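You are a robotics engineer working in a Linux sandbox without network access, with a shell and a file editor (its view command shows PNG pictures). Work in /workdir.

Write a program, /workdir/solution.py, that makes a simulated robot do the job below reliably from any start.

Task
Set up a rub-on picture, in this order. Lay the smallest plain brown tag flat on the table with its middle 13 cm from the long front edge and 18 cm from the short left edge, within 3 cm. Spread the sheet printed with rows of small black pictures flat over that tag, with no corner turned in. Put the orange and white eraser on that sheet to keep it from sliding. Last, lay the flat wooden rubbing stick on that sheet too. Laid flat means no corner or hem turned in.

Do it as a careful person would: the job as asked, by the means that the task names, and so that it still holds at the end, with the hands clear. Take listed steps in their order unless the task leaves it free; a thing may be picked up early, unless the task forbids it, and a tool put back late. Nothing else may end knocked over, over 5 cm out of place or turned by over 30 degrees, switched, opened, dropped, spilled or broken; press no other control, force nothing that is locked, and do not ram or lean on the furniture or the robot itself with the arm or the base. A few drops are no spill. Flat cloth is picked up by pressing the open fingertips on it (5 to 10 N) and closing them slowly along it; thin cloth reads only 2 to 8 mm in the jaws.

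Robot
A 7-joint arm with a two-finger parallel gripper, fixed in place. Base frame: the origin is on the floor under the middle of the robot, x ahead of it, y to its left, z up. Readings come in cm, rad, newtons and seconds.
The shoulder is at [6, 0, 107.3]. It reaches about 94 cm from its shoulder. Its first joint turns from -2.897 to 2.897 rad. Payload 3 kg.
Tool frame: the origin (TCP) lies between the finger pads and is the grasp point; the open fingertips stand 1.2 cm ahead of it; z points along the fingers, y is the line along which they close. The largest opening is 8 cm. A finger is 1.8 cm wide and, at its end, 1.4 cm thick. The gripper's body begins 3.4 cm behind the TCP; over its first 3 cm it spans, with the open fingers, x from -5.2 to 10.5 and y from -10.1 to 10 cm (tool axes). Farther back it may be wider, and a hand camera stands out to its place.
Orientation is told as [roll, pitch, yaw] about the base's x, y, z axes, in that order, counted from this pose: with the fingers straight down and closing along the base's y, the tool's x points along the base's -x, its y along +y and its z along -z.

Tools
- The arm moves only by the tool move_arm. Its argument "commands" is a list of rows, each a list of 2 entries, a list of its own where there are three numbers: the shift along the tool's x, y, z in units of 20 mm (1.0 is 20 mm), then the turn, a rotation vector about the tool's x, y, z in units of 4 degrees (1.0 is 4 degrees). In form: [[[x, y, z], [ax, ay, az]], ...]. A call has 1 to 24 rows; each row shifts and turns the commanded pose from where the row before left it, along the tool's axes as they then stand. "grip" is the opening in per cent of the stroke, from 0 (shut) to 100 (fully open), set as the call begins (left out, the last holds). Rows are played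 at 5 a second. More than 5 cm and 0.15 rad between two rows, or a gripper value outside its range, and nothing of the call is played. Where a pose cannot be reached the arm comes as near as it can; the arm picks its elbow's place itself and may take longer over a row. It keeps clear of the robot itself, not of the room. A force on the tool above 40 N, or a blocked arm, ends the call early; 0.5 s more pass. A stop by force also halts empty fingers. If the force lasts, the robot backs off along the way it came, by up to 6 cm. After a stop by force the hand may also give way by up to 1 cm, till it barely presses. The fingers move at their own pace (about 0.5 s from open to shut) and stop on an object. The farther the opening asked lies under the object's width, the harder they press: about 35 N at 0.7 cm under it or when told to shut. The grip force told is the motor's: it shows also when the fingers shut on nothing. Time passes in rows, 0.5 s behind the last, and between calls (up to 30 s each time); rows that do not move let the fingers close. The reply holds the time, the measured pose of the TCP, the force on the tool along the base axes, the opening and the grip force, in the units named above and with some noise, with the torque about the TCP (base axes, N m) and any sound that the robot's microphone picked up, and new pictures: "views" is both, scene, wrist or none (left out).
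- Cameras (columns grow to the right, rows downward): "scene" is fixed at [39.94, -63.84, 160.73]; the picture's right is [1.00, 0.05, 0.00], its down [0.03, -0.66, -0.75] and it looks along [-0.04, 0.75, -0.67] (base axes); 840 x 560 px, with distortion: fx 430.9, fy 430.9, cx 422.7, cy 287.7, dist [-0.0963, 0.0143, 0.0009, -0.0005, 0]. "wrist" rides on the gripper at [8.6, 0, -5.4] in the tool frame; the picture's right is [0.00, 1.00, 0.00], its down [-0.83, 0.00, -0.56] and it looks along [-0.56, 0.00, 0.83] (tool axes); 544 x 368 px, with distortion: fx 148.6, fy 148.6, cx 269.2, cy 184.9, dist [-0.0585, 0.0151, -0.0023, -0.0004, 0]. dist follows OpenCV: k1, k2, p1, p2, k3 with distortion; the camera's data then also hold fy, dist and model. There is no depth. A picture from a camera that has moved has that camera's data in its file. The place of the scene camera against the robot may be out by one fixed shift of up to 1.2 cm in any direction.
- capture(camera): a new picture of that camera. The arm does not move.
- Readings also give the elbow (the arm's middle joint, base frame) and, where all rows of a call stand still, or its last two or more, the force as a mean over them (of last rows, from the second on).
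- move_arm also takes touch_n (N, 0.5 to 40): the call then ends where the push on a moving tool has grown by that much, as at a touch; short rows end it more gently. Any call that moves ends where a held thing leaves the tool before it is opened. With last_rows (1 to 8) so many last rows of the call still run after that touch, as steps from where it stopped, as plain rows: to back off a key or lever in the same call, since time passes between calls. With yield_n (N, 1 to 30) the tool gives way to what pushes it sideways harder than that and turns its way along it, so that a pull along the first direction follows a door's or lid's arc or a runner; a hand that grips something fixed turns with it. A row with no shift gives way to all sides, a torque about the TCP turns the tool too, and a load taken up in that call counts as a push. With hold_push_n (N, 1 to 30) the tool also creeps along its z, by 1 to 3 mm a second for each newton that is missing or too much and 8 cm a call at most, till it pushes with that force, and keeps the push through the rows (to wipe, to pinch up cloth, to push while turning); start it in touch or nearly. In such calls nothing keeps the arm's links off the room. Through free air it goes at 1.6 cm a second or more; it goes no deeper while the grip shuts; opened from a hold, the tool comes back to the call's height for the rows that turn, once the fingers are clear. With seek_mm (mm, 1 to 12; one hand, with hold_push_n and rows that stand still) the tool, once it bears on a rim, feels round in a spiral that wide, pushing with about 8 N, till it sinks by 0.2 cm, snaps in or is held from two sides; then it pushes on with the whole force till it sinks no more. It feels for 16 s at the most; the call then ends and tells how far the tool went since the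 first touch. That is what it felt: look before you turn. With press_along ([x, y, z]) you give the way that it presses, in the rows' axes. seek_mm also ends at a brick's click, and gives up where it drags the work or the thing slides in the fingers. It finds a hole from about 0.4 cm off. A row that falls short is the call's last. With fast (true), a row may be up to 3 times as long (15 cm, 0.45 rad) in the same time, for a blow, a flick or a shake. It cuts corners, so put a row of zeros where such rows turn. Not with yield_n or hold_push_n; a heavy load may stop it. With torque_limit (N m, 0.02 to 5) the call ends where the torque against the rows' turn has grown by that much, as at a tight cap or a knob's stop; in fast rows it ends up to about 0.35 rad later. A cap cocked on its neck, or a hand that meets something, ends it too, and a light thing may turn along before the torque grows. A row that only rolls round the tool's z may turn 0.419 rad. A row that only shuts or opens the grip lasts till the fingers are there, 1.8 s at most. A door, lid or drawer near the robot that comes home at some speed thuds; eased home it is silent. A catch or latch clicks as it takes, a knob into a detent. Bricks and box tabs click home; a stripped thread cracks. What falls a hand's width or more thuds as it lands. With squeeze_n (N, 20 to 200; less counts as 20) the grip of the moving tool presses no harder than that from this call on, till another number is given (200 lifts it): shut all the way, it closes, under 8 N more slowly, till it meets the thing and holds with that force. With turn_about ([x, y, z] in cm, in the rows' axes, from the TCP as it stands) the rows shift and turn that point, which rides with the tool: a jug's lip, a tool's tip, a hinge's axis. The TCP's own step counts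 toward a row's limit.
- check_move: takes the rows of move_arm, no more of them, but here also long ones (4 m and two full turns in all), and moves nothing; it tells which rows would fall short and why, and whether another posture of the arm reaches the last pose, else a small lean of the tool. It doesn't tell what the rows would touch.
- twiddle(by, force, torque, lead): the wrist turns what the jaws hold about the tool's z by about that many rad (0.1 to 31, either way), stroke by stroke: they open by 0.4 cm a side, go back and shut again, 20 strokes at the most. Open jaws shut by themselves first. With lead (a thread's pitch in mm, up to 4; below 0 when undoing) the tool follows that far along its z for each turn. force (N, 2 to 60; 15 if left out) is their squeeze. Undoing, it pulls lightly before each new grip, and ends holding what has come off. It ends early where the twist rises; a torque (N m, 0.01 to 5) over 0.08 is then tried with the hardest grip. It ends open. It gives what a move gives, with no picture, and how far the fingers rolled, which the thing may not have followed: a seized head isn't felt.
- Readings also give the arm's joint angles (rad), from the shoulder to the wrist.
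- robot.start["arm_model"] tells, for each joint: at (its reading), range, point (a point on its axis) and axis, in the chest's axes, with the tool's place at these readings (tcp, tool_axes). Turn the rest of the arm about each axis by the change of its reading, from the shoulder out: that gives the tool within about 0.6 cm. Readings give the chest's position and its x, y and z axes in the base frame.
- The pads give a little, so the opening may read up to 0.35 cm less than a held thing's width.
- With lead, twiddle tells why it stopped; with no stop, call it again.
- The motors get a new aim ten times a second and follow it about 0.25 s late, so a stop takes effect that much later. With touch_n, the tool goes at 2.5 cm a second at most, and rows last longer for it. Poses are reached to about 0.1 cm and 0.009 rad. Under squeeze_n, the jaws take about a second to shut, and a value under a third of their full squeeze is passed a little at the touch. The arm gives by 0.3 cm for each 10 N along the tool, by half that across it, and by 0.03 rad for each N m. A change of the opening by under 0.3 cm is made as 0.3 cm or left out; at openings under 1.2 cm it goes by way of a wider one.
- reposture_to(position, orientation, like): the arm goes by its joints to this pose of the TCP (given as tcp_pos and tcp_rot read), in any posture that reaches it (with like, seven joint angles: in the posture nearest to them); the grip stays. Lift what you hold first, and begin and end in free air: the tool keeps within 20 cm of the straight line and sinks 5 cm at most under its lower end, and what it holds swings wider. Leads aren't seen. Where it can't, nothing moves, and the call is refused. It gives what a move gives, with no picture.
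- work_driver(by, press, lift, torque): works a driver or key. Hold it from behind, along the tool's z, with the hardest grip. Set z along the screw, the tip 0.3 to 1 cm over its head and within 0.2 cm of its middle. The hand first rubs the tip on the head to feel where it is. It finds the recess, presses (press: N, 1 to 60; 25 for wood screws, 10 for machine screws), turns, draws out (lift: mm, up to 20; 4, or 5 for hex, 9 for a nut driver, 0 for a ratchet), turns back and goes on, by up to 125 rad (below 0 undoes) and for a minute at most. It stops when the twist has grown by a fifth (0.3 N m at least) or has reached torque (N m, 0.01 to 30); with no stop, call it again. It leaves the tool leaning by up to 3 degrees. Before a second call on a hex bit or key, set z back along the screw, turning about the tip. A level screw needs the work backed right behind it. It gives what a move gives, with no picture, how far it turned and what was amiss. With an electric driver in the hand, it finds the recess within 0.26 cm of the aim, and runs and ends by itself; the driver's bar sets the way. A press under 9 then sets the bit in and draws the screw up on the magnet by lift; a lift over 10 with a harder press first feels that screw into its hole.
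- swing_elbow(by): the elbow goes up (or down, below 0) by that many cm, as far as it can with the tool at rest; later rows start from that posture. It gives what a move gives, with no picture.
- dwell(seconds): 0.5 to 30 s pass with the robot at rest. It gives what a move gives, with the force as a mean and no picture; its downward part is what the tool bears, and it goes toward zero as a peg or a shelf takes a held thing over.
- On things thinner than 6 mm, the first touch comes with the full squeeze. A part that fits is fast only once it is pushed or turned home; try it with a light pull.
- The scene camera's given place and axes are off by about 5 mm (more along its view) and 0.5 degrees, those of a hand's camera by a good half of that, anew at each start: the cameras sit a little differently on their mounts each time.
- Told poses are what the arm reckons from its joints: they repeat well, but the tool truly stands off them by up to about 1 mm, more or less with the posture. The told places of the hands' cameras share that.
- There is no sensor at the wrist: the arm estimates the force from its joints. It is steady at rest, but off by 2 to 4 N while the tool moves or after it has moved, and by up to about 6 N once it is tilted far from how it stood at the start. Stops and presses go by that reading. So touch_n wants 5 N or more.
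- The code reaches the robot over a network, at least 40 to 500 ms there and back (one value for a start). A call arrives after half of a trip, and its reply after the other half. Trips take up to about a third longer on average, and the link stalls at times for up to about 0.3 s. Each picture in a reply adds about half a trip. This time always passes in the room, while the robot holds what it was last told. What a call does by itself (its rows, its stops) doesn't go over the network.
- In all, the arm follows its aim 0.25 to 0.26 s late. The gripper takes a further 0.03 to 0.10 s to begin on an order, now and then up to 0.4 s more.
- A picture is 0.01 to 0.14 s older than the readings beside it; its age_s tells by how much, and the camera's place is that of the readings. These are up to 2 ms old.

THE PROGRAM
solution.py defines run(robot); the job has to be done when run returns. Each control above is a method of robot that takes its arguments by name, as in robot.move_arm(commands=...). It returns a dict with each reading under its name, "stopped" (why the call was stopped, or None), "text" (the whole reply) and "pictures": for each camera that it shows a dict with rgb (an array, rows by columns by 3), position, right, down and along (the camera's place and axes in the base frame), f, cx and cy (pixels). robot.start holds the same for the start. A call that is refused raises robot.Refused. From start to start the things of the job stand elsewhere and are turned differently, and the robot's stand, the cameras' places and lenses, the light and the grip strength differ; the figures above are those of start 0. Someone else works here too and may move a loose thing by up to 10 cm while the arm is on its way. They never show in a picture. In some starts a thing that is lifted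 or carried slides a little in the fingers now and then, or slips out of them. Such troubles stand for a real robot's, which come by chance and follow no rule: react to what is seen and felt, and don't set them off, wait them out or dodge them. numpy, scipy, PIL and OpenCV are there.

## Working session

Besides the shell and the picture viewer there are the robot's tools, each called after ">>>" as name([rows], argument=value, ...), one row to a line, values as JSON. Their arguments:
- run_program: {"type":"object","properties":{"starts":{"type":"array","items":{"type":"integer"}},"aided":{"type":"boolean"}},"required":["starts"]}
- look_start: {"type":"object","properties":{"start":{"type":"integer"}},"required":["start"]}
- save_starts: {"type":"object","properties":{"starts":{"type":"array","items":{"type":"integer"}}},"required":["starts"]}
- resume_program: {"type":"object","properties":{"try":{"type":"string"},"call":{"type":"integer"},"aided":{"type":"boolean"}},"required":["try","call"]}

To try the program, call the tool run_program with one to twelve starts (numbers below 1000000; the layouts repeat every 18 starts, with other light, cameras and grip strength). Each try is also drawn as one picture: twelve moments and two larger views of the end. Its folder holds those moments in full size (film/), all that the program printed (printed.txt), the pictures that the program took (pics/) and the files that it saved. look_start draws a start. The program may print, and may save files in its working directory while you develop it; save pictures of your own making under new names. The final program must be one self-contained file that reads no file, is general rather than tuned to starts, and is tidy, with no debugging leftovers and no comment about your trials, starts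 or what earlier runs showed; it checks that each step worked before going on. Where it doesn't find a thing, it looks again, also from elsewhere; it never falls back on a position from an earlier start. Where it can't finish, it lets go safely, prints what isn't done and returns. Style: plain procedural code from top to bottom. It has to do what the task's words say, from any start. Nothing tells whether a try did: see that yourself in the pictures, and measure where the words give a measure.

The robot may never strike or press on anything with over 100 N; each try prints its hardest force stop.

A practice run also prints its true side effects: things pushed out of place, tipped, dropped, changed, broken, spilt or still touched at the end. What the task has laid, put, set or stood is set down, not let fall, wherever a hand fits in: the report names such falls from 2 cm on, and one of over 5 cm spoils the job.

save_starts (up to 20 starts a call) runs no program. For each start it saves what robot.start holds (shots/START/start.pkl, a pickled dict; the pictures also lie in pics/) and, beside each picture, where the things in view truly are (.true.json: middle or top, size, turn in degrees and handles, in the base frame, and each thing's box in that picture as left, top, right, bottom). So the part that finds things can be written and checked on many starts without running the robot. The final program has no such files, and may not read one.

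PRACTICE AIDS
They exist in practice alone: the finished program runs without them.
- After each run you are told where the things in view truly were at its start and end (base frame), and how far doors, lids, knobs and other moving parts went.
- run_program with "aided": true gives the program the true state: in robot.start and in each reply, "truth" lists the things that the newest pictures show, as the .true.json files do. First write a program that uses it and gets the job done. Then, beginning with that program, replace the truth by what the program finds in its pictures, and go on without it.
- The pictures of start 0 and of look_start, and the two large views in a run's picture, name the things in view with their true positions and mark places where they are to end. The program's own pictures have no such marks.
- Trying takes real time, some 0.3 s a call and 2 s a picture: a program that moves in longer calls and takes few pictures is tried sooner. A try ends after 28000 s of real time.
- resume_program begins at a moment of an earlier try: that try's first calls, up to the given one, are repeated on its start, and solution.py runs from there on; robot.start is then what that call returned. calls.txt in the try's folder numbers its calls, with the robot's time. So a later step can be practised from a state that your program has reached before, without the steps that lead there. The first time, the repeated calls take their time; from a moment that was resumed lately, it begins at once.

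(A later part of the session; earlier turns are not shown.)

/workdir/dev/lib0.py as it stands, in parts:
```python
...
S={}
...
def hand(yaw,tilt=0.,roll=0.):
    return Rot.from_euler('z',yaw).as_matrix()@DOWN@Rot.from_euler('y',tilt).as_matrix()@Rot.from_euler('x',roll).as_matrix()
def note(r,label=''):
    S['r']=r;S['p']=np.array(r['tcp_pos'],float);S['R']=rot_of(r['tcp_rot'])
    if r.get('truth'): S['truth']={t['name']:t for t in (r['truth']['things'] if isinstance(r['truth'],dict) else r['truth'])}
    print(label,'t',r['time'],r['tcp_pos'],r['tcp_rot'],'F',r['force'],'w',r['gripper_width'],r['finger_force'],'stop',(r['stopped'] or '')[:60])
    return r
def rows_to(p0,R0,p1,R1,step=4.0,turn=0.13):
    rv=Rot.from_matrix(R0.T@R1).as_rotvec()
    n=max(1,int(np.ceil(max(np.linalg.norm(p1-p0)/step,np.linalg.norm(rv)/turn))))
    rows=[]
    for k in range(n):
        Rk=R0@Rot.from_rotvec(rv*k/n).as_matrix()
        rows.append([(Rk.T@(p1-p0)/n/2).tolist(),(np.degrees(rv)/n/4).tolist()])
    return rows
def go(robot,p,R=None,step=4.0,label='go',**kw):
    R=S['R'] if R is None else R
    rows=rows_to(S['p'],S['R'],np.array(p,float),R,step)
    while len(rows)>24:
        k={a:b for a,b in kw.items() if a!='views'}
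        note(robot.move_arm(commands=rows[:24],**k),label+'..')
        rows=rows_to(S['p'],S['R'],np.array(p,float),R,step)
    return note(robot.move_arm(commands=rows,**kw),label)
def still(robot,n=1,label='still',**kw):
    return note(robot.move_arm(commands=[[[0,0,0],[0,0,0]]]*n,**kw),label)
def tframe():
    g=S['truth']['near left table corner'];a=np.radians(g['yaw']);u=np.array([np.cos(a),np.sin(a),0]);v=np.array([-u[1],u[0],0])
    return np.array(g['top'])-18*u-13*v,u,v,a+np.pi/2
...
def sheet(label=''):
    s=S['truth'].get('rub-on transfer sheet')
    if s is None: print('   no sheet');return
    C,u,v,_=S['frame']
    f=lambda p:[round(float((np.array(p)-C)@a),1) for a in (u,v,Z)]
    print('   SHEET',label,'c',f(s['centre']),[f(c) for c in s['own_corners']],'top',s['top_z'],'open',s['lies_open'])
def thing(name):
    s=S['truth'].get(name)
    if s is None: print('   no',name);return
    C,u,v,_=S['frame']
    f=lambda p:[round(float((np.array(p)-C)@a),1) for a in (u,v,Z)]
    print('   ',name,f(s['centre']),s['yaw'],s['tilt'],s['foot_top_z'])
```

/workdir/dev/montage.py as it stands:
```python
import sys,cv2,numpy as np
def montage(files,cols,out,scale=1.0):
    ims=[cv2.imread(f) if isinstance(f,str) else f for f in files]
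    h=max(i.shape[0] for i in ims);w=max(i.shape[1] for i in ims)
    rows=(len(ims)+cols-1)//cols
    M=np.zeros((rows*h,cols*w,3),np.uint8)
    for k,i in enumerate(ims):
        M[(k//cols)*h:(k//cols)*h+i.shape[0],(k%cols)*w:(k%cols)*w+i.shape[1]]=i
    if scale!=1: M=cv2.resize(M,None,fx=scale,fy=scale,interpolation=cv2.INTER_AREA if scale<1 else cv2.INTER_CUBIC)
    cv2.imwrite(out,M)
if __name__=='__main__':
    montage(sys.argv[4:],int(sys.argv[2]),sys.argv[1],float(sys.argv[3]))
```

View /workdir/dev/m.png

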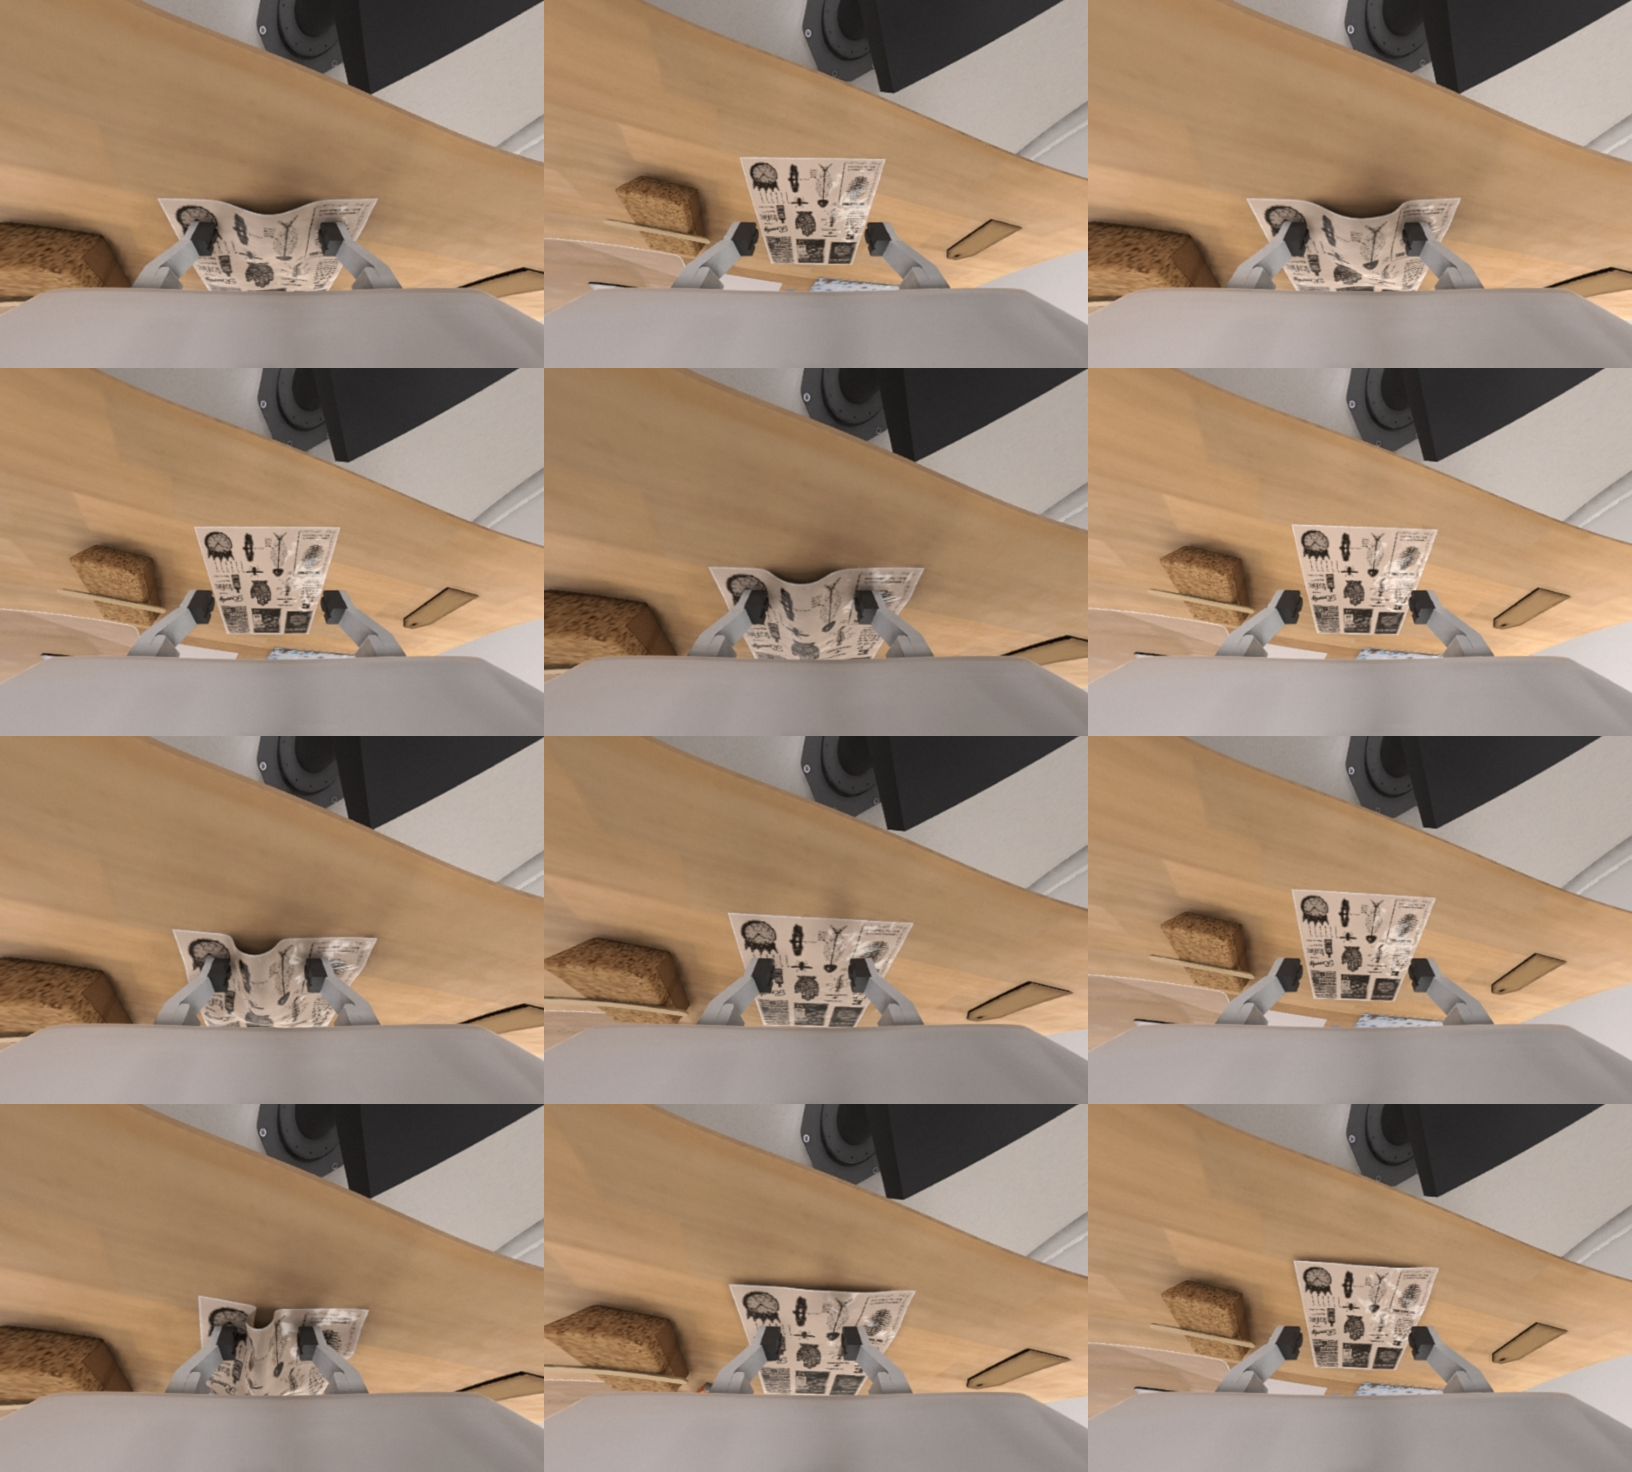

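```bash
cd /workdir; cat >> dev/lib0.py <<'E'
def sheet_pose():
    sh=S['truth']['rub-on transfer sheet'];oc=np.array(sh['own_corners']);c=oc.mean(0);c[2]=90
    e=oc[3]-oc[0]+oc[2]-oc[1];return c,np.arctan2(e[1],e[0])
def dirv(a): return np.array([np.cos(a),np.sin(a),0])
def press(robot,p,R,f=6):
    go(robot,p+2.2*Z,R)
    go(robot,p+.8*Z,R,step=.4,touch_n=5,label='touch')
    still(robot,4,hold_push_n=f)
E
cat > dev/e5.py <<'E'
def run(robot):
    note(robot.start,'start');S['frame']=tframe()
    C,u,v,yv=tframe()
    g=C+18*u+13*v
    da=yv-np.pi/2+np.radians(12);d=dirv(da)
    R=hand(da)
    go(robot,g+4*Z,R);go(robot,g+2*Z,R)
    go(robot,g+.8*Z,R,step=.4,touch_n=5,label='touch')
    still(robot,3,grip=100,squeeze_n=200)
    go(robot,g+12*Z,R,views='both');thing('small tag');sheet()
    c,a=sheet_pose()
    n=dirv(a-np.pi/2)
    R=hand(a+np.pi/2)
    p=c-n*4.4
    go(robot,p+12*Z,R,views='wrist')
    press(robot,p,R)
    still(robot,4,grip=91,hold_push_n=6,views='wrist');sheet('arched')
    R=hand(da+np.pi)
    q=g+d*(5+3+1.5);q[2]=S['p'][2]
    go(robot,q,R,step=.8,hold_push_n=6,views='wrist');sheet('staged');thing('small tag')
    q=g+d*(5+3-3);q[2]=S['p'][2]
    go(robot,q,R,step=.5,hold_push_n=6,views='wrist');sheet('entered');thing('small tag')
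    go(robot,S['p']+10*Z,R,step=1,views='wrist');sheet('free');thing('small tag')
    c,a=sheet_pose()
    n=dirv(a-np.pi/2);e=dirv(a)
    p=c+n*5.8
    R=hand(a+np.pi/2)
    go(robot,p+10*Z,R,grip=100)
    press(robot,p,R)
    q=S['p']-d*4
    go(robot,q,R,step=.8,hold_push_n=6,views='wrist');sheet('half');thing('small tag')
    go(robot,S['p']+10*Z,R,step=1,views='wrist');sheet('free');thing('small tag')
    c,a=sheet_pose();e=dirv(a)
    p=c-e*8.5;R=hand(a)
    go(robot,p+10*Z,R,grip=100)
    press(robot,p,R)
    q=S['p']+g-c
    go(robot,q,R,step=.8,hold_push_n=6,views='wrist');sheet('all');thing('small tag')
    go(robot,S['p']+10*Z,R,step=1,views='wrist');sheet('free');thing('small tag')
    go(robot,g+20*Z,R,views='both');sheet('free');thing('small tag')
E
cat dev/lib0.py dev/e5.py > solution.py
```

```text
(no output)
```

>>> resume_program(try="003_start0", call=9, aided=true)

```text
start 0: the program did not end by itself; ended at 21588 s after 28381 calls; force stops 0; side effects: none; picture: runs/006_start0/film.png
truly, at the start (base frame, cm): small tag middle [18.2, 60.4, 90.1], turned -45.0 degrees; near left table corner top [14.1, 45.3, 90.0], turned -45.0 degrees; rub-on transfer sheet middle [36.1, 29.0, 90.0], its own corners [[24.6, 23.2, 90.1], [37.7, 16.3, 90.0], [47.5, 34.8, 90.0], [34.4, 41.7, 90.1]], 100% lying open; eraser middle [55.2, 29.4, 90.6], turned 17.0 degrees; wooden rubbing stick middle [50.9, 18.4, 93.1], turned -45.0 degrees; mister button middle [22.2, 69.7, 103.4], slid to -0.0 (shut 0.0, open 0.7)
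truly, at the end (base frame, cm): small tag middle [14.1, 45.3, 90.1], turned -123.0 degrees; near left table corner top [14.1, 45.3, 90.0], turned -45.0 degrees; rub-on transfer sheet middle [36.1, 29.0, 90.0], its own corners [[24.6, 23.2, 90.1], [37.7, 16.3, 90.0], [47.5, 34.8, 90.0], [34.4, 41.7, 90.1]], 100% lying open; eraser middle [55.2, 29.4, 90.6], turned 17.0 degrees; wooden rubbing stick middle [50.9, 18.4, 93.1], turned -45.0 degrees; cotton rag middle [38.1, 53.6, 90.1], its own corners [[27.3, 56.7, 90.1], [42.2, 43.5, 90.1], [42.6, 43.7, 90.3], [27.6, 56.6, 90.3]], 53% lying open; water mister middle [22.2, 69.7, 96.0], turned -45.0 degrees; sponge middle [51.2, 59.8, 91.6]; sanding block middle [50.9, 18.4, 91.5], turned 45.0 degrees
truly, parts that move: mister button slides from 0 (shut) to 7 (open) mm: -0 at the start, -0 to -0 on the way, -0 at the end
 42.05, 102.03] [-0.005, 0.002, -1.277] F [-3.1, 1.1, 0.4] w 8.01 0.1 stop 
touch.. t 21569.5 [18.28, 42.05, 102.03] [-0.005, 0.002, -1.277] F [-3.1, 1.2, 0.3] w 8.01 0.0 stop 
touch.. t 21570.3 [18.28, 42.05, 102.03] [-0.005, 0.002, -1.277] F [-3.1, 1.2, 0.4] w 8.01 0.1 stop 
touch.. t 21571.0 [18.28, 42.05, 102.03] [-0.005, 0.002, -1.277] F [-3.0, 1.1, 0.3] w 8.01 0.1 stop 
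touch.. t 21571.8 [18.28, 42.05, 102.03] [-0.005, 0.002, -1.277] F [-3.0, 1.1, 0.4] w 8.01 0.0 stop 
touch.. t 21572.6 [18.28, 42.05, 102.03] [-0.005, 0.002, -1.277] F [-3.0, 1.2, 0.4] w 8.01 0.0 stop 
touch.. t 21573.3 [18.28, 42.05, 102.03] [-0.005, 0.002, -1.277] F [-3.0, 1.1, 0.4] w 8.01 0.0 stop 
touch.. t 21574.1 [18.28, 42.05, 102.03] [-0.005, 0.002, -1.277] F [-3.1, 1.1, 0.4] w 8.01 0.0 stop 
touch.. t 21574.8 [18.28, 42.05, 102.03] [-0.005, 0.002, -1.277] F [-3.0, 1.1, 0.3] w 8.01 0.0 stop 
touch.. t 21575.6 [18.28, 42.05, 102.03] [-0.005, 0.002, -1.277] F [-3.1, 1.1, 0.4] w 8.01 0.0 stop 
touch.. t 21576.4 [18.28, 42.05, 102.03] [-0.005, 0.002, -1.277] F [-3.1, 1.1, 0.4] w 8.01 0.2 stop 
touch.. t 21577.1 [18.28, 42.05, 102.03] [-0.005, 0.002, -1.277] F [-3.1, 1.1, 0.4] w 8.01 0.0 stop 
touch.. t 21577.9 [18.28, 42.05, 102.03] [-0.005, 0.002, -1.277] F [-3.0, 1.1, 0.4] w 8.01 0.1 stop 
touch.. t 21578.6 [18.28, 42.05, 102.03] [-0.005, 0.002, -1.277] F [-3.0, 1.2, 0.3] w 8.01 0.1 stop 
touch.. t 21579.4 [18.28, 42.05, 102.03] [-0.005, 0.002, -1.277] F [-3.0, 1.2, 0.4] w 8.01 0.0 stop 
touch.. t 21580.1 [18.28, 42.05, 102.03] [-0.005, 0.002, -1.277] F [-3.1, 1.2, 0.4] w 8.01 0.0 stop 
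touch.. t 21580.9 [18.28, 42.05, 102.03] [-0.005, 0.002, -1.277] F [-3.1, 1.1, 0.3] w 8.01 0.0 stop 
touch.. t 21581.7 [18.28, 42.05, 102.03] [-0.005, 0.002, -1.277] F [-3.1, 1.1, 0.4] w 8.01 0.1 stop 
touch.. t 21582.4 [18.28, 42.05, 102.03] [-0.005, 0.002, -1.277] F [-3.0, 1.2, 0.4] w 8.01 0.2 stop 
touch.. t 21583.2 [18.28, 42.05, 102.03] [-0.005, 0.002, -1.277] F [-3.0, 1.1, 0.4] w 8.01 0.0 stop 
touch.. t 21583.9 [18.28, 42.05, 102.03] [-0.005, 0.002, -1.277] F [-3.0, 1.2, 0.4] w 8.01 0.1 stop 
touch.. t 21584.7 [18.28, 42.05, 102.03] [-0.005, 0.002, -1.277] F [-3.0, 1.2, 0.4] w 8.01 0.0 stop 
touch.. t 21585.4 [18.28, 42.05, 102.03] [-0.005, 0.002, -1.277] F [-3.0, 1.2, 0.4] w 8.01 0.1 stop 
touch.. t 21586.2 [18.28, 42.05, 102.03] [-0.005, 0.002, -1.277] F [-3.0, 1.1, 0.3] w 8.01 0.0 stop 
touch.. t 21587.0 [18.28, 42.05, 102.03] [-0.005, 0.002, -1.277] F [-3.0, 1.2, 0.4] w 8.01 0.0 stop
```

```bash
cd /workdir; ls -la runs/006_start0; head -22 runs/006_start0/printed.txt | cut -c1-200; head -20 runs/006_start0/calls.txt; cat runs/006_start0/pics/*wrist.json | tail -c 600
```

```text
total 4520
drwxr-xr-x 4 agent agent    4096 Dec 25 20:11 .
drwxr-xr-x 7 agent agent    4096 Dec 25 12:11 ..
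-rw-r--r-- 1 agent agent  684075 Jan  1  1970 calls.txt
drwxr-xr-x 2 agent agent    4096 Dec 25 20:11 film
-rw-r--r-- 1 agent agent 1055117 Jan  1  1970 film.png
drwxr-xr-x 2 agent agent    4096 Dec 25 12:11 pics
-rw-r--r-- 1 agent agent 2852138 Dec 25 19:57 printed.txt
-rw-r--r-- 1 agent agent    4433 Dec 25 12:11 solution.py
start t 13.1 [14.18, 45.2, 98.98] [0.001, 0.0, 0.787] F [-0.4, 0.9, 0.6] w 5.9 21.0 stop 
go t 16.1 [14.08, 45.4, 94.01] [0.003, -0.002, -0.576] F [-1.4, 1.1, 1.4] w 5.9 20.0 stop 
go t 16.8 [14.09, 45.28, 91.97] [-0.002, 0.006, -0.576] F [0.1, 0.1, 0.7] w 5.9 20.3 stop 
touch t 18.1 [14.11, 45.28, 91.32] [0.002, -0.002, -0.574] F [-0.9, -0.1, 1.6] w 5.9 20.1 stop stopped in row 3: the force on the tool changed by as much a
still t 19.4 [14.11, 45.28, 91.33] [0.003, -0.002, -0.574] F [-1.0, 0.0, 1.5] w 8.01 0.2 stop 
go t 20.6 [14.12, 45.32, 102.01] [-0.007, 0.002, -0.574] F [-0.4, 0.2, -0.3] w 8.01 0.0 stop 
    small tag [18.0, 13.0, 0.1] -123.0 0 [90.0, 90.3]
   SHEET  c [45.1, 17.0, 0.0] [[41.1, 4.8, 0.1], [55.2, 9.2, 0.0], [49.0, 29.2, 0.0], [34.9, 24.8, 0.1]] top 90.1 open 1.0
go t 22.5 [18.28, 42.05, 102.04] [-0.007, 0.003, -1.279] F [-1.1, 1.1, 1.3] w 8.01 0.1 stop 
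go t 23.2 [18.27, 42.05, 102.03] [-0.005, 0.002, -1.277] F [-1.0, 1.1, 1.2] w 8.01 0.1 stop 
touch.. t 24.0 [18.28, 42.05, 102.03] [-0.005, 0.002, -1.277] F [-1.0, 1.2, 1.3] w 8.01 0.1 stop 
touch.. t 24.8 [18.28, 42.05, 102.03] [-0.005, 0.002, -1.277] F [-0.9, 1.2, 1.2] w 8.01 0.0 stop 
touch.. t 25.5 [18.28, 42.05, 102.03] [-0.005, 0.002, -1.277] F [-0.9, 1.1, 1.3] w 8.01 0.0 stop 
touch.. t 26.3 [18.28, 42.05, 102.03] [-0.005, 0.002, -1.277] F [-0.9, 1.1, 1.3] w 8.01 0.1 stop 
touch.. t 27.0 [18.28, 42.05, 102.03] [-0.005, 0.002, -1.277] F [-1.0, 1.2, 1.3] w 8.01 0.1 stop 
touch.. t 27.8 [18.28, 42.05, 102.03] [-0.005, 0.002, -1.277] F [-1.0, 1.1, 1.3] w 8.01 0.1 stop 
touch.. t 28.5 [18.28, 42.05, 102.03] [-0.005, 0.002, -1.277] F [-0.9, 1.1, 1.2] w 8.01 0.0 stop 
touch.. t 29.3 [18.28, 42.05, 102.03] [-0.005, 0.002, -1.277] F [-1.0, 1.2, 1.3] w 8.01 0.0 stop 
touch.. t 30.0 [18.28, 42.05, 102.03] [-0.005, 0.002, -1.277] F [-1.0, 1.2, 1.2] w 8.01 0.1 stop 
touch.. t 30.8 [18.28, 42.05, 102.03] [-0.005, 0.002, -1.277] F [-1.0, 1.1, 1.2] w 8.01 0.0 stop 
touch.. t 31.6 [18.28, 42.05, 102.03] [-0.005, 0.002, -1.277] F [-1.0, 1.1, 1.3] w 8.01 0.1 stop 
touch.. t 32.3 [18.28, 42.05, 102.03] [-0.005, 0.002, -1.277] F [-1.1, 1.1, 1.2] w 8.01 0.1 stop 
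1 2.2 s move_arm
2 3.7 s move_arm
3 4.7 s move_arm
4 6.3 s move_arm
5 7.4 s move_arm
6 8.2 s move_arm
7 10.6 s move_arm
8 11.5 s move_arm
9 13.1 s move_arm
10 16.1 s move_arm
11 16.8 s move_arm
12 18.1 s move_arm
13 19.4 s move_arm
14 20.6 s move_arm
15 22.5 s move_arm
16 23.2 s move_arm
17 24.0 s move_arm
18 24.8 s move_arm
19 25.5 s move_arm
20 26.3 s move_arm
{"position": [6.92, 50.08, 107.4], "right": [0.5421, 0.8403, -0.0053], "down": [0.6969, -0.446, 0.5616], "along": [0.4695, -0.3082, -0.8274], "f": 148.6, "cx": 269.2, "cy": 184.9, "fy": 148.6, "dist": [-0.0585, 0.0151, -0.0023, -0.0004, 0], "model": "radial", "age_s": 0.029}{"position": [15.84, 50.34, 107.45], "right": [0.9577, 0.2876, -0.0064], "down": [0.2417, -0.7925, 0.56], "along": [0.156, -0.5378, -0.8285], "f": 148.6, "cx": 269.2, "cy": 184.9, "fy": 148.6, "dist": [-0.0585, 0.0151, -0.0023, -0.0004, 0], "model": "radial", "age_s": 0.045}
```

```bash
cd /workdir; rm -rf runs/006_start0/printed.txt; python3 - <<'E'
s=open('dev/lib0.py').read()
a=s.index('def rows_to');b=s.index('def still')
s=s[:a]+'''def split(p,R):
    """yaw (unwrapped about the arm's bearing) and lean vector"""
    z=R[:,2];ax=np.cross([0,0,-1.],z);n=np.linalg.norm(ax)
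    lean=ax/n*np.arctan2(n,-z[2]) if n>1e-9 else np.zeros(3)
    U=Rot.from_rotvec(-lean).as_matrix()@R
    yaw=np.arctan2(-U[1,0],-U[0,0]);mid=np.arctan2(p[1],p[0]-6)+0.785
    return mid+(yaw-mid+np.pi)%(2*np.pi)-np.pi,lean
def join(yaw,lean): return Rot.from_rotvec(lean).as_matrix()@hand(yaw)
def rows_to(p0,R0,p1,R1,step=4.0,turn=0.12):
    y0,l0=split(p0,R0);y1,l1=split(p1,R1)
    n=max(1,int(np.ceil(max(np.linalg.norm(p1-p0)/step,np.hypot(y1-y0,np.linalg.norm(l1-l0))/turn))))
    Rs=[join(y0+(y1-y0)*k/n,l0+(l1-l0)*k/n) for k in range(n+1)]
    return [[(A.T@(p1-p0)/n/2).tolist(),(np.degrees(Rot.from_matrix(A.T@B).as_rotvec())/4).tolist()] for A,B in zip(Rs,Rs[1:])]
def go(robot,p,R=None,step=4.0,label='go',turn=0.12,**kw):
    R=S['R'] if R is None else R
    rows=rows_to(S['p'],S['R'],np.array(p,float),R,step,turn)
    for i in range(0,len(rows),24):
        k=kw if i+24>=len(rows) else {a:b for a,b in kw.items() if a!='views'}
        r=note(robot.move_arm(commands=rows[i:i+24],**k),label)
        if r['stopped']: break
    if 'touch_n' not in kw and 'hold_push_n' not in kw and np.linalg.norm(S['p']-p)>1: raise RuntimeError('fell short: '+r['text'])
    return r
'''+s[b:]
s=s.replace("def note(r,label=''):\n","def note(r,label=''):\n    S['n']=S.get('n',0)+1\n    if S['n']>200: raise RuntimeError('call budget')\n")
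s=s.replace("'stop',(r","'q7',r['joint angles'][6],(r")
open('dev/lib0.py','w').write(s)
E
grep -n "while" dev/lib0.py dev/e5.py; cat dev/lib0.py dev/e5.py > solution.py; python3 -c "import ast;ast.parse(open('/workdir/solution.py').read())"
```

```text
(no output)
```

>>> resume_program(try="003_start0", call=9, aided=true)

```text
start 0: the program ran to its end; ended at 64 s after 27 calls; force stops 0; side effects: none; picture: runs/007_start0/film.png
truly, at the start (base frame, cm): small tag middle [18.2, 60.4, 90.1], turned -45.0 degrees; near left table corner top [14.1, 45.3, 90.0], turned -45.0 degrees; rub-on transfer sheet middle [36.1, 29.0, 90.0], its own corners [[24.6, 23.2, 90.1], [37.7, 16.3, 90.0], [47.5, 34.8, 90.0], [34.4, 41.7, 90.1]], 100% lying open; eraser middle [55.2, 29.4, 90.6], turned 17.0 degrees; wooden rubbing stick middle [50.9, 18.4, 93.1], turned -45.0 degrees; mister button middle [22.2, 69.7, 103.4], slid to -0.0 (shut 0.0, open 0.7)
truly, at the end (base frame, cm): small tag middle [13.3, 46.4, 90.1], turned -125.0 degrees; near left table corner top [14.1, 45.3, 90.0], turned -45.0 degrees; rub-on transfer sheet middle [14.2, 45.3, 90.2], its own corners [[2.2, 40.6, 90.0], [14.5, 32.4, 90.0], [26.1, 50.0, 90.0], [13.8, 58.1, 90.0]], 100% lying open; eraser middle [55.2, 29.4, 90.6], turned 17.0 degrees; wooden rubbing stick middle [50.9, 18.4, 93.1], turned -45.0 degrees; mister button middle [22.2, 69.7, 103.4], slid to -0.0 (shut 0.0, open 0.7); water mister middle [22.2, 69.7, 96.0], turned -45.0 degrees; cotton rag middle [38.1, 53.6, 90.1], its own corners [[27.3, 56.7, 90.1], [42.2, 43.5, 90.1], [42.6, 43.7, 90.3], [27.6, 56.6, 90.3]], 53% lying open; sponge middle [51.2, 59.8, 91.6]
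truly, parts that move: mister button slides from 0 (shut) to 7 (open) mm: -0 at the start, -0 to -0 on the way, -0 at the end
6, 42.47, 101.14] [-0.002, 0.002, 2.562] F [-0.6, 1.3, -1.2] w 7.31 0.0 q7 -1.267 
   SHEET free c [27.3, 14.8, 0.1] [[22.2, 3.0, 0.0], [36.7, 6.1, 0.0], [32.4, 26.6, 0.0], [17.9, 23.6, 0.1]] top 90.4 open 1.0
    small tag [16.7, 13.2, 0.1] -125.0 0 [90.0, 90.3]
go t 43.0 [26.92, 36.99, 100.0] [0.003, -0.007, 2.571] F [-0.7, 1.8, 0.5] w 8.01 0.1 q7 -1.489 
go t 44.0 [26.84, 36.84, 92.21] [-0.003, 0.001, 2.562] F [-0.6, 0.4, 1.5] w 8.01 0.1 q7 -1.485 
touch t 45.4 [26.77, 36.86, 91.35] [-0.002, 0.002, 2.56] F [0.7, 0.9, 2.3] w 8.01 0.0 q7 -1.487 stopped in row 4: the force on the tool changed by as much a
still t 46.8 [26.77, 36.88, 91.35] [0.0, 0.0, 2.56] F [0.1, 0.0, 4.6] w 8.01 0.1 q7 -1.489 
go t 48.4 [23.48, 39.08, 91.35] [-0.002, 0.002, 2.56] F [0.7, -0.7, 5.3] w 8.01 0.1 q7 -1.401 
   SHEET half c [23.4, 14.1, 0.1] [[18.2, 2.3, 0.0], [32.7, 5.4, 0.0], [28.5, 25.9, 0.0], [14.0, 22.8, 0.0]] top 90.5 open 1.0
    small tag [16.7, 13.2, 0.1] -125.0 0 [90.0, 90.3]
go t 50.9 [23.39, 39.05, 101.1] [-0.002, 0.002, 2.56] F [1.2, 1.4, 0.7] w 8.01 0.1 q7 -1.395 
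   SHEET free c [23.4, 14.1, 0.1] [[18.2, 2.3, 0.0], [32.7, 5.4, 0.0], [28.5, 25.9, 0.0], [14.0, 22.9, 0.0]] top 90.5 open 1.0
    small tag [16.7, 13.2, 0.1] -125.0 0 [90.0, 90.3]
go t 54.3 [14.06, 35.15, 100.01] [0.0, 0.005, 0.99] F [0.1, 0.3, 1.1] w 8.01 0.0 q7 0.213 
go t 55.5 [14.01, 35.23, 92.25] [0.006, 0.0, 0.995] F [-0.2, -0.1, 0.6] w 8.01 0.2 q7 0.22 
touch t 56.9 [14.05, 35.28, 91.34] [0.0, -0.005, 0.984] F [0.5, 0.7, 2.5] w 8.01 0.0 q7 0.241 stopped in row 4: the force on the tool changed by as much a
still t 58.2 [13.98, 35.28, 91.34] [0.0, 0.0, 0.985] F [0.3, -0.4, 6.0] w 7.98 0.0 q7 0.239 
go t 60.2 [9.48, 38.24, 91.35] [0.0, 0.0, 0.985] F [1.0, -0.2, 4.9] w 7.98 0.0 q7 0.375 
   SHEET all c [18.0, 13.0, 0.2] [[12.9, 1.3, 0.0], [27.3, 4.2, 0.0], [23.2, 24.8, 0.0], [8.7, 21.8, 0.0]] top 90.4 open 1.0
    small tag [16.7, 13.2, 0.1] -125.0 0 [90.0, 90.3]
go t 62.8 [9.39, 38.22, 101.16] [0.0, -0.002, 0.985] F [0.7, -0.4, -1.1] w 8.01 0.0 q7 0.33 
   SHEET free c [18.1, 13.1, 0.2] [[12.9, 1.3, 0.0], [27.4, 4.2, 0.0], [23.2, 24.8, 0.0], [8.7, 21.8, 0.0]] top 90.4 open 1.0
    small tag [16.7, 13.2, 0.1] -125.0 0 [90.0, 90.3]
go t 64.2 [14.12, 45.36, 110.01] [0.0, 0.0, 0.993] F [-0.1, 0.2, -0.7] w 8.01 0.0 q7 0.307 
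   SHEET free c [18.1, 13.1, 0.2] [[12.9, 1.3, 0.0], [27.4, 4.2, 0.0], [23.2, 24.8, 0.0], [8.7, 21.8, 0.0]] top 90.4 open 1.0
    small tag [16.7, 13.2, 0.1] -125.0 0 [90.0, 90.3]
```

```bash
cd /workdir; sed -n 9,32p runs/007_start0/printed.txt | cut -c1-170; python3 dev/montage.py dev/m.png 3 1 $(ls runs/007_start0/pics/*wrist.png | tail -n 11)
```

```text
go t 26.2 [30.22, 32.75, 102.06] [0.0, 0.002, 2.301] F [-0.8, 0.7, 1.0] w 8.01 0.1 q7 -1.302 
go t 27.3 [32.28, 31.14, 102.06] [0.0, 0.002, 2.662] F [0.1, 1.8, 0.6] w 8.01 0.0 q7 -1.698 
go t 28.5 [32.19, 31.06, 92.26] [0.004, 0.0, 2.648] F [-0.7, 0.2, 1.4] w 8.01 0.0 q7 -1.721 
touch t 29.9 [32.22, 31.1, 91.36] [-0.002, 0.005, 2.654] F [0.1, 1.3, 3.7] w 8.01 0.1 q7 -1.726 stopped in row 4: the force on the tool changed by as much a
still t 31.3 [32.19, 31.12, 91.36] [0.0, 0.005, 2.654] F [-0.5, -0.2, 5.5] w 8.01 0.0 q7 -1.726 
still t 32.9 [32.21, 31.13, 91.36] [0.0, 0.003, 2.656] F [-0.9, -0.3, 6.8] w 7.33 0.5 q7 -1.73 
   SHEET arched c [45.0, 17.0, 0.2] [[40.8, 5.0, 0.1], [55.1, 9.1, 0.0], [49.0, 29.1, 0.0], [34.9, 24.5, 0.1]] top 91.2 open 1.0
go t 36.8 [22.04, 40.12, 91.36] [0.0, 0.002, 2.569] F [0.4, -0.4, 6.9] w 7.33 0.4 q7 -1.37 
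   SHEET staged c [31.6, 15.8, 0.2] [[26.3, 4.2, 0.1], [40.9, 7.1, 0.0], [36.5, 27.6, 0.0], [22.1, 24.3, 0.1]] top 91.1 open 1.0
    small tag [18.0, 13.0, 0.1] -123.0 0 [90.0, 90.3]
go t 39.2 [18.32, 42.54, 91.34] [-0.002, 0.002, 2.562] F [1.6, -0.7, 6.0] w 7.33 0.1 q7 -1.269 
   SHEET entered c [27.3, 14.9, 0.2] [[22.0, 3.3, 0.1], [36.5, 6.1, 0.0], [32.3, 26.6, 0.0], [17.9, 23.3, 0.1]] top 91.2 open 1.0
    small tag [16.7, 13.1, 0.1] -125.0 0 [90.0, 90.3]
go t 41.8 [18.16, 42.47, 101.14] [-0.002, 0.002, 2.562] F [-0.6, 1.3, -1.2] w 7.31 0.0 q7 -1.267 
   SHEET free c [27.3, 14.8, 0.1] [[22.2, 3.0, 0.0], [36.7, 6.1, 0.0], [32.4, 26.6, 0.0], [17.9, 23.6, 0.1]] top 90.4 open 1.0
    small tag [16.7, 13.2, 0.1] -125.0 0 [90.0, 90.3]
go t 43.0 [26.92, 36.99, 100.0] [0.003, -0.007, 2.571] F [-0.7, 1.8, 0.5] w 8.01 0.1 q7 -1.489 
go t 44.0 [26.84, 36.84, 92.21] [-0.003, 0.001, 2.562] F [-0.6, 0.4, 1.5] w 8.01 0.1 q7 -1.485 
touch t 45.4 [26.77, 36.86, 91.35] [-0.002, 0.002, 2.56] F [0.7, 0.9, 2.3] w 8.01 0.0 q7 -1.487 stopped in row 4: the force on the tool changed by as much a
still t 46.8 [26.77, 36.88, 91.35] [0.0, 0.0, 2.56] F [0.1, 0.0, 4.6] w 8.01 0.1 q7 -1.489 
go t 48.4 [23.48, 39.08, 91.35] [-0.002, 0.002, 2.56] F [0.7, -0.7, 5.3] w 8.01 0.1 q7 -1.401 
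   SHEET half c [23.4, 14.1, 0.1] [[18.2, 2.3, 0.0], [32.7, 5.4, 0.0], [28.5, 25.9, 0.0], [14.0, 22.8, 0.0]] top 90.5 open 1.0
    small tag [16.7, 13.2, 0.1] -125.0 0 [90.0, 90.3]
go t 50.9 [23.39, 39.05, 101.1] [-0.002, 0.002, 2.56] F [1.2, 1.4, 0.7] w 8.01 0.1 q7 -1.395 
```

View /workdir/dev/m.png

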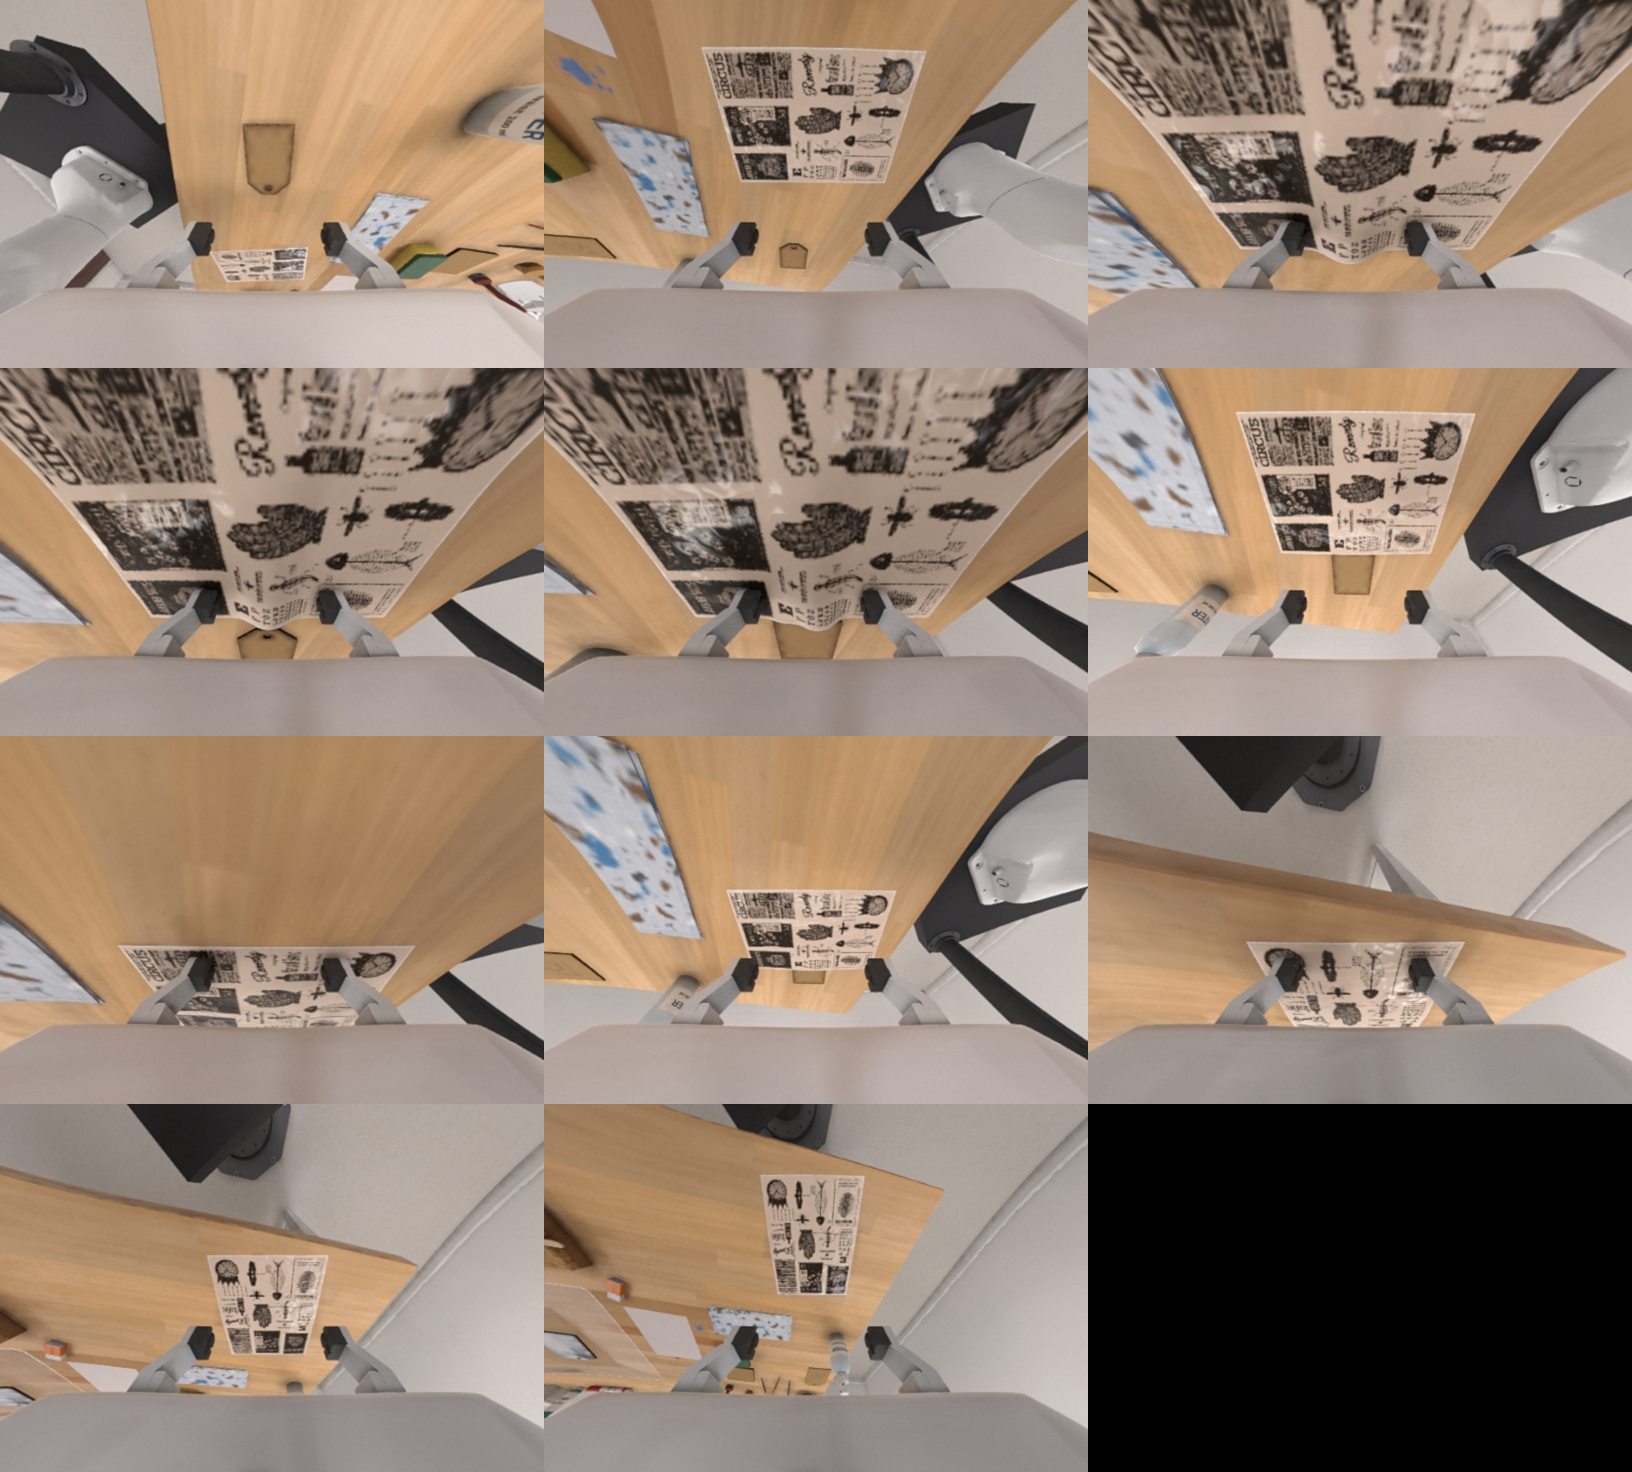

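```bash
cd /workdir; cat > dev/e6.py <<'E'
def run(robot):
    note(robot.start,'start');S['frame']=tframe()
    C,u,v,yv=tframe()
    T=lambda a,b,h=0:C+a*u+b*v+h*Z
    def leaning(yaw,tilt,toward):
        return join(yaw,np.cross(-Z,dirv(toward))*np.radians(tilt))
    def low(R):
        pts=np.array([[x,y,1.2] for x in(-.9,.9) for y in(-1.4,1.4)])@R.T
        return pts[pts[:,2]<pts[:,2].min()+.05].mean(0)
    c=T(15.8,52.3,.3);az=np.arctan2(c[1],c[0]-6)
    go(robot,T(22,36,24),hand(yv+np.pi),grip=0,views='wrist')
    R=leaning(yv+np.pi,40,az-.15)
    go(robot,c-low(R)+12*Z,R,views='wrist')
    go(robot,c-low(R)+1.5*Z,R,step=2,views='both');print(S['r']['joint angles'])
    go(robot,c-low(R)-1*Z,R,step=.4,touch_n=5,label='touch');print('expected',c-low(R));thing('small tag')
    down=(R.T@-Z).tolist()
    still(robot,4,hold_push_n=5,press_along=down,views='wrist');thing('small tag')
    go(robot,S['p']+2.5*u-4*v,R,step=.6,hold_push_n=5,press_along=down,views='wrist');thing('small tag')
    go(robot,S['p']+16*Z,R,step=2,views='wrist');thing('small tag')
    t=S['truth']['small tag'];c=np.array(t['centre']);c[2]=90.3;c=c-3.5*dirv(np.radians(t['yaw']+90));az=np.arctan2(c[1],c[0]-6)
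    R=leaning(yv+np.pi/2,17,az)
    go(robot,c-low(R)+16*Z,R,views='wrist')
    go(robot,c-low(R)+1.5*Z,R,step=2,views='both');print(S['r']['joint angles'])
    go(robot,c-low(R)-1*Z,R,step=.4,touch_n=5,label='touch');print('expected',c-low(R));thing('small tag')
    down=(R.T@-Z).tolist()
    still(robot,4,hold_push_n=5,press_along=down,views='wrist');thing('small tag')
    for k in range(3):
        go(robot,S['p']-0.5*u-8*v,R,step=.8,hold_push_n=5,press_along=down,views='wrist');thing('small tag')
    go(robot,S['p']+16*Z,R,step=2,views='wrist');thing('small tag')
    go(robot,T(40,20,20),hand(yv),views='wrist',grip=50)
    for name,h,goal in(('eraser',0,T(44,14)),('wooden rubbing stick',3,T(44,21))):
        t=S['truth'][name];c=np.array(t['centre']);c[2]=90+h;a=np.radians(t['yaw'])
        if np.cos(a-yv-.5)<0: a+=np.pi
        R=hand(a)
        go(robot,c+10*Z,R,views='wrist',grip=50)
        go(robot,c+2.4*Z,R,views='wrist')
        go(robot,c+.5*Z,R,step=.4,touch_n=5,label='touch')
        go(robot,S['p']+(.35 if h==0 else .05)*Z,R)
        still(robot,6,grip=0,squeeze_n=20,views='wrist')
        go(robot,S['p']+1.2*Z,R,views='wrist');thing(name)
        q=goal.copy();q[2]=S['p'][2]
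        go(robot,q,R);thing(name)
        go(robot,goal+2.2*Z,R)
        go(robot,goal+.5*Z,R,step=.4,touch_n=5,label='touch');thing(name)
        go(robot,S['p']+.1*Z,R)
        still(robot,3,grip=45)
        go(robot,goal+20*Z,R,views='wrist');thing(name);sheet()
E
cat dev/lib0.py dev/e6.py > solution.py
```

```text
(no output)
```

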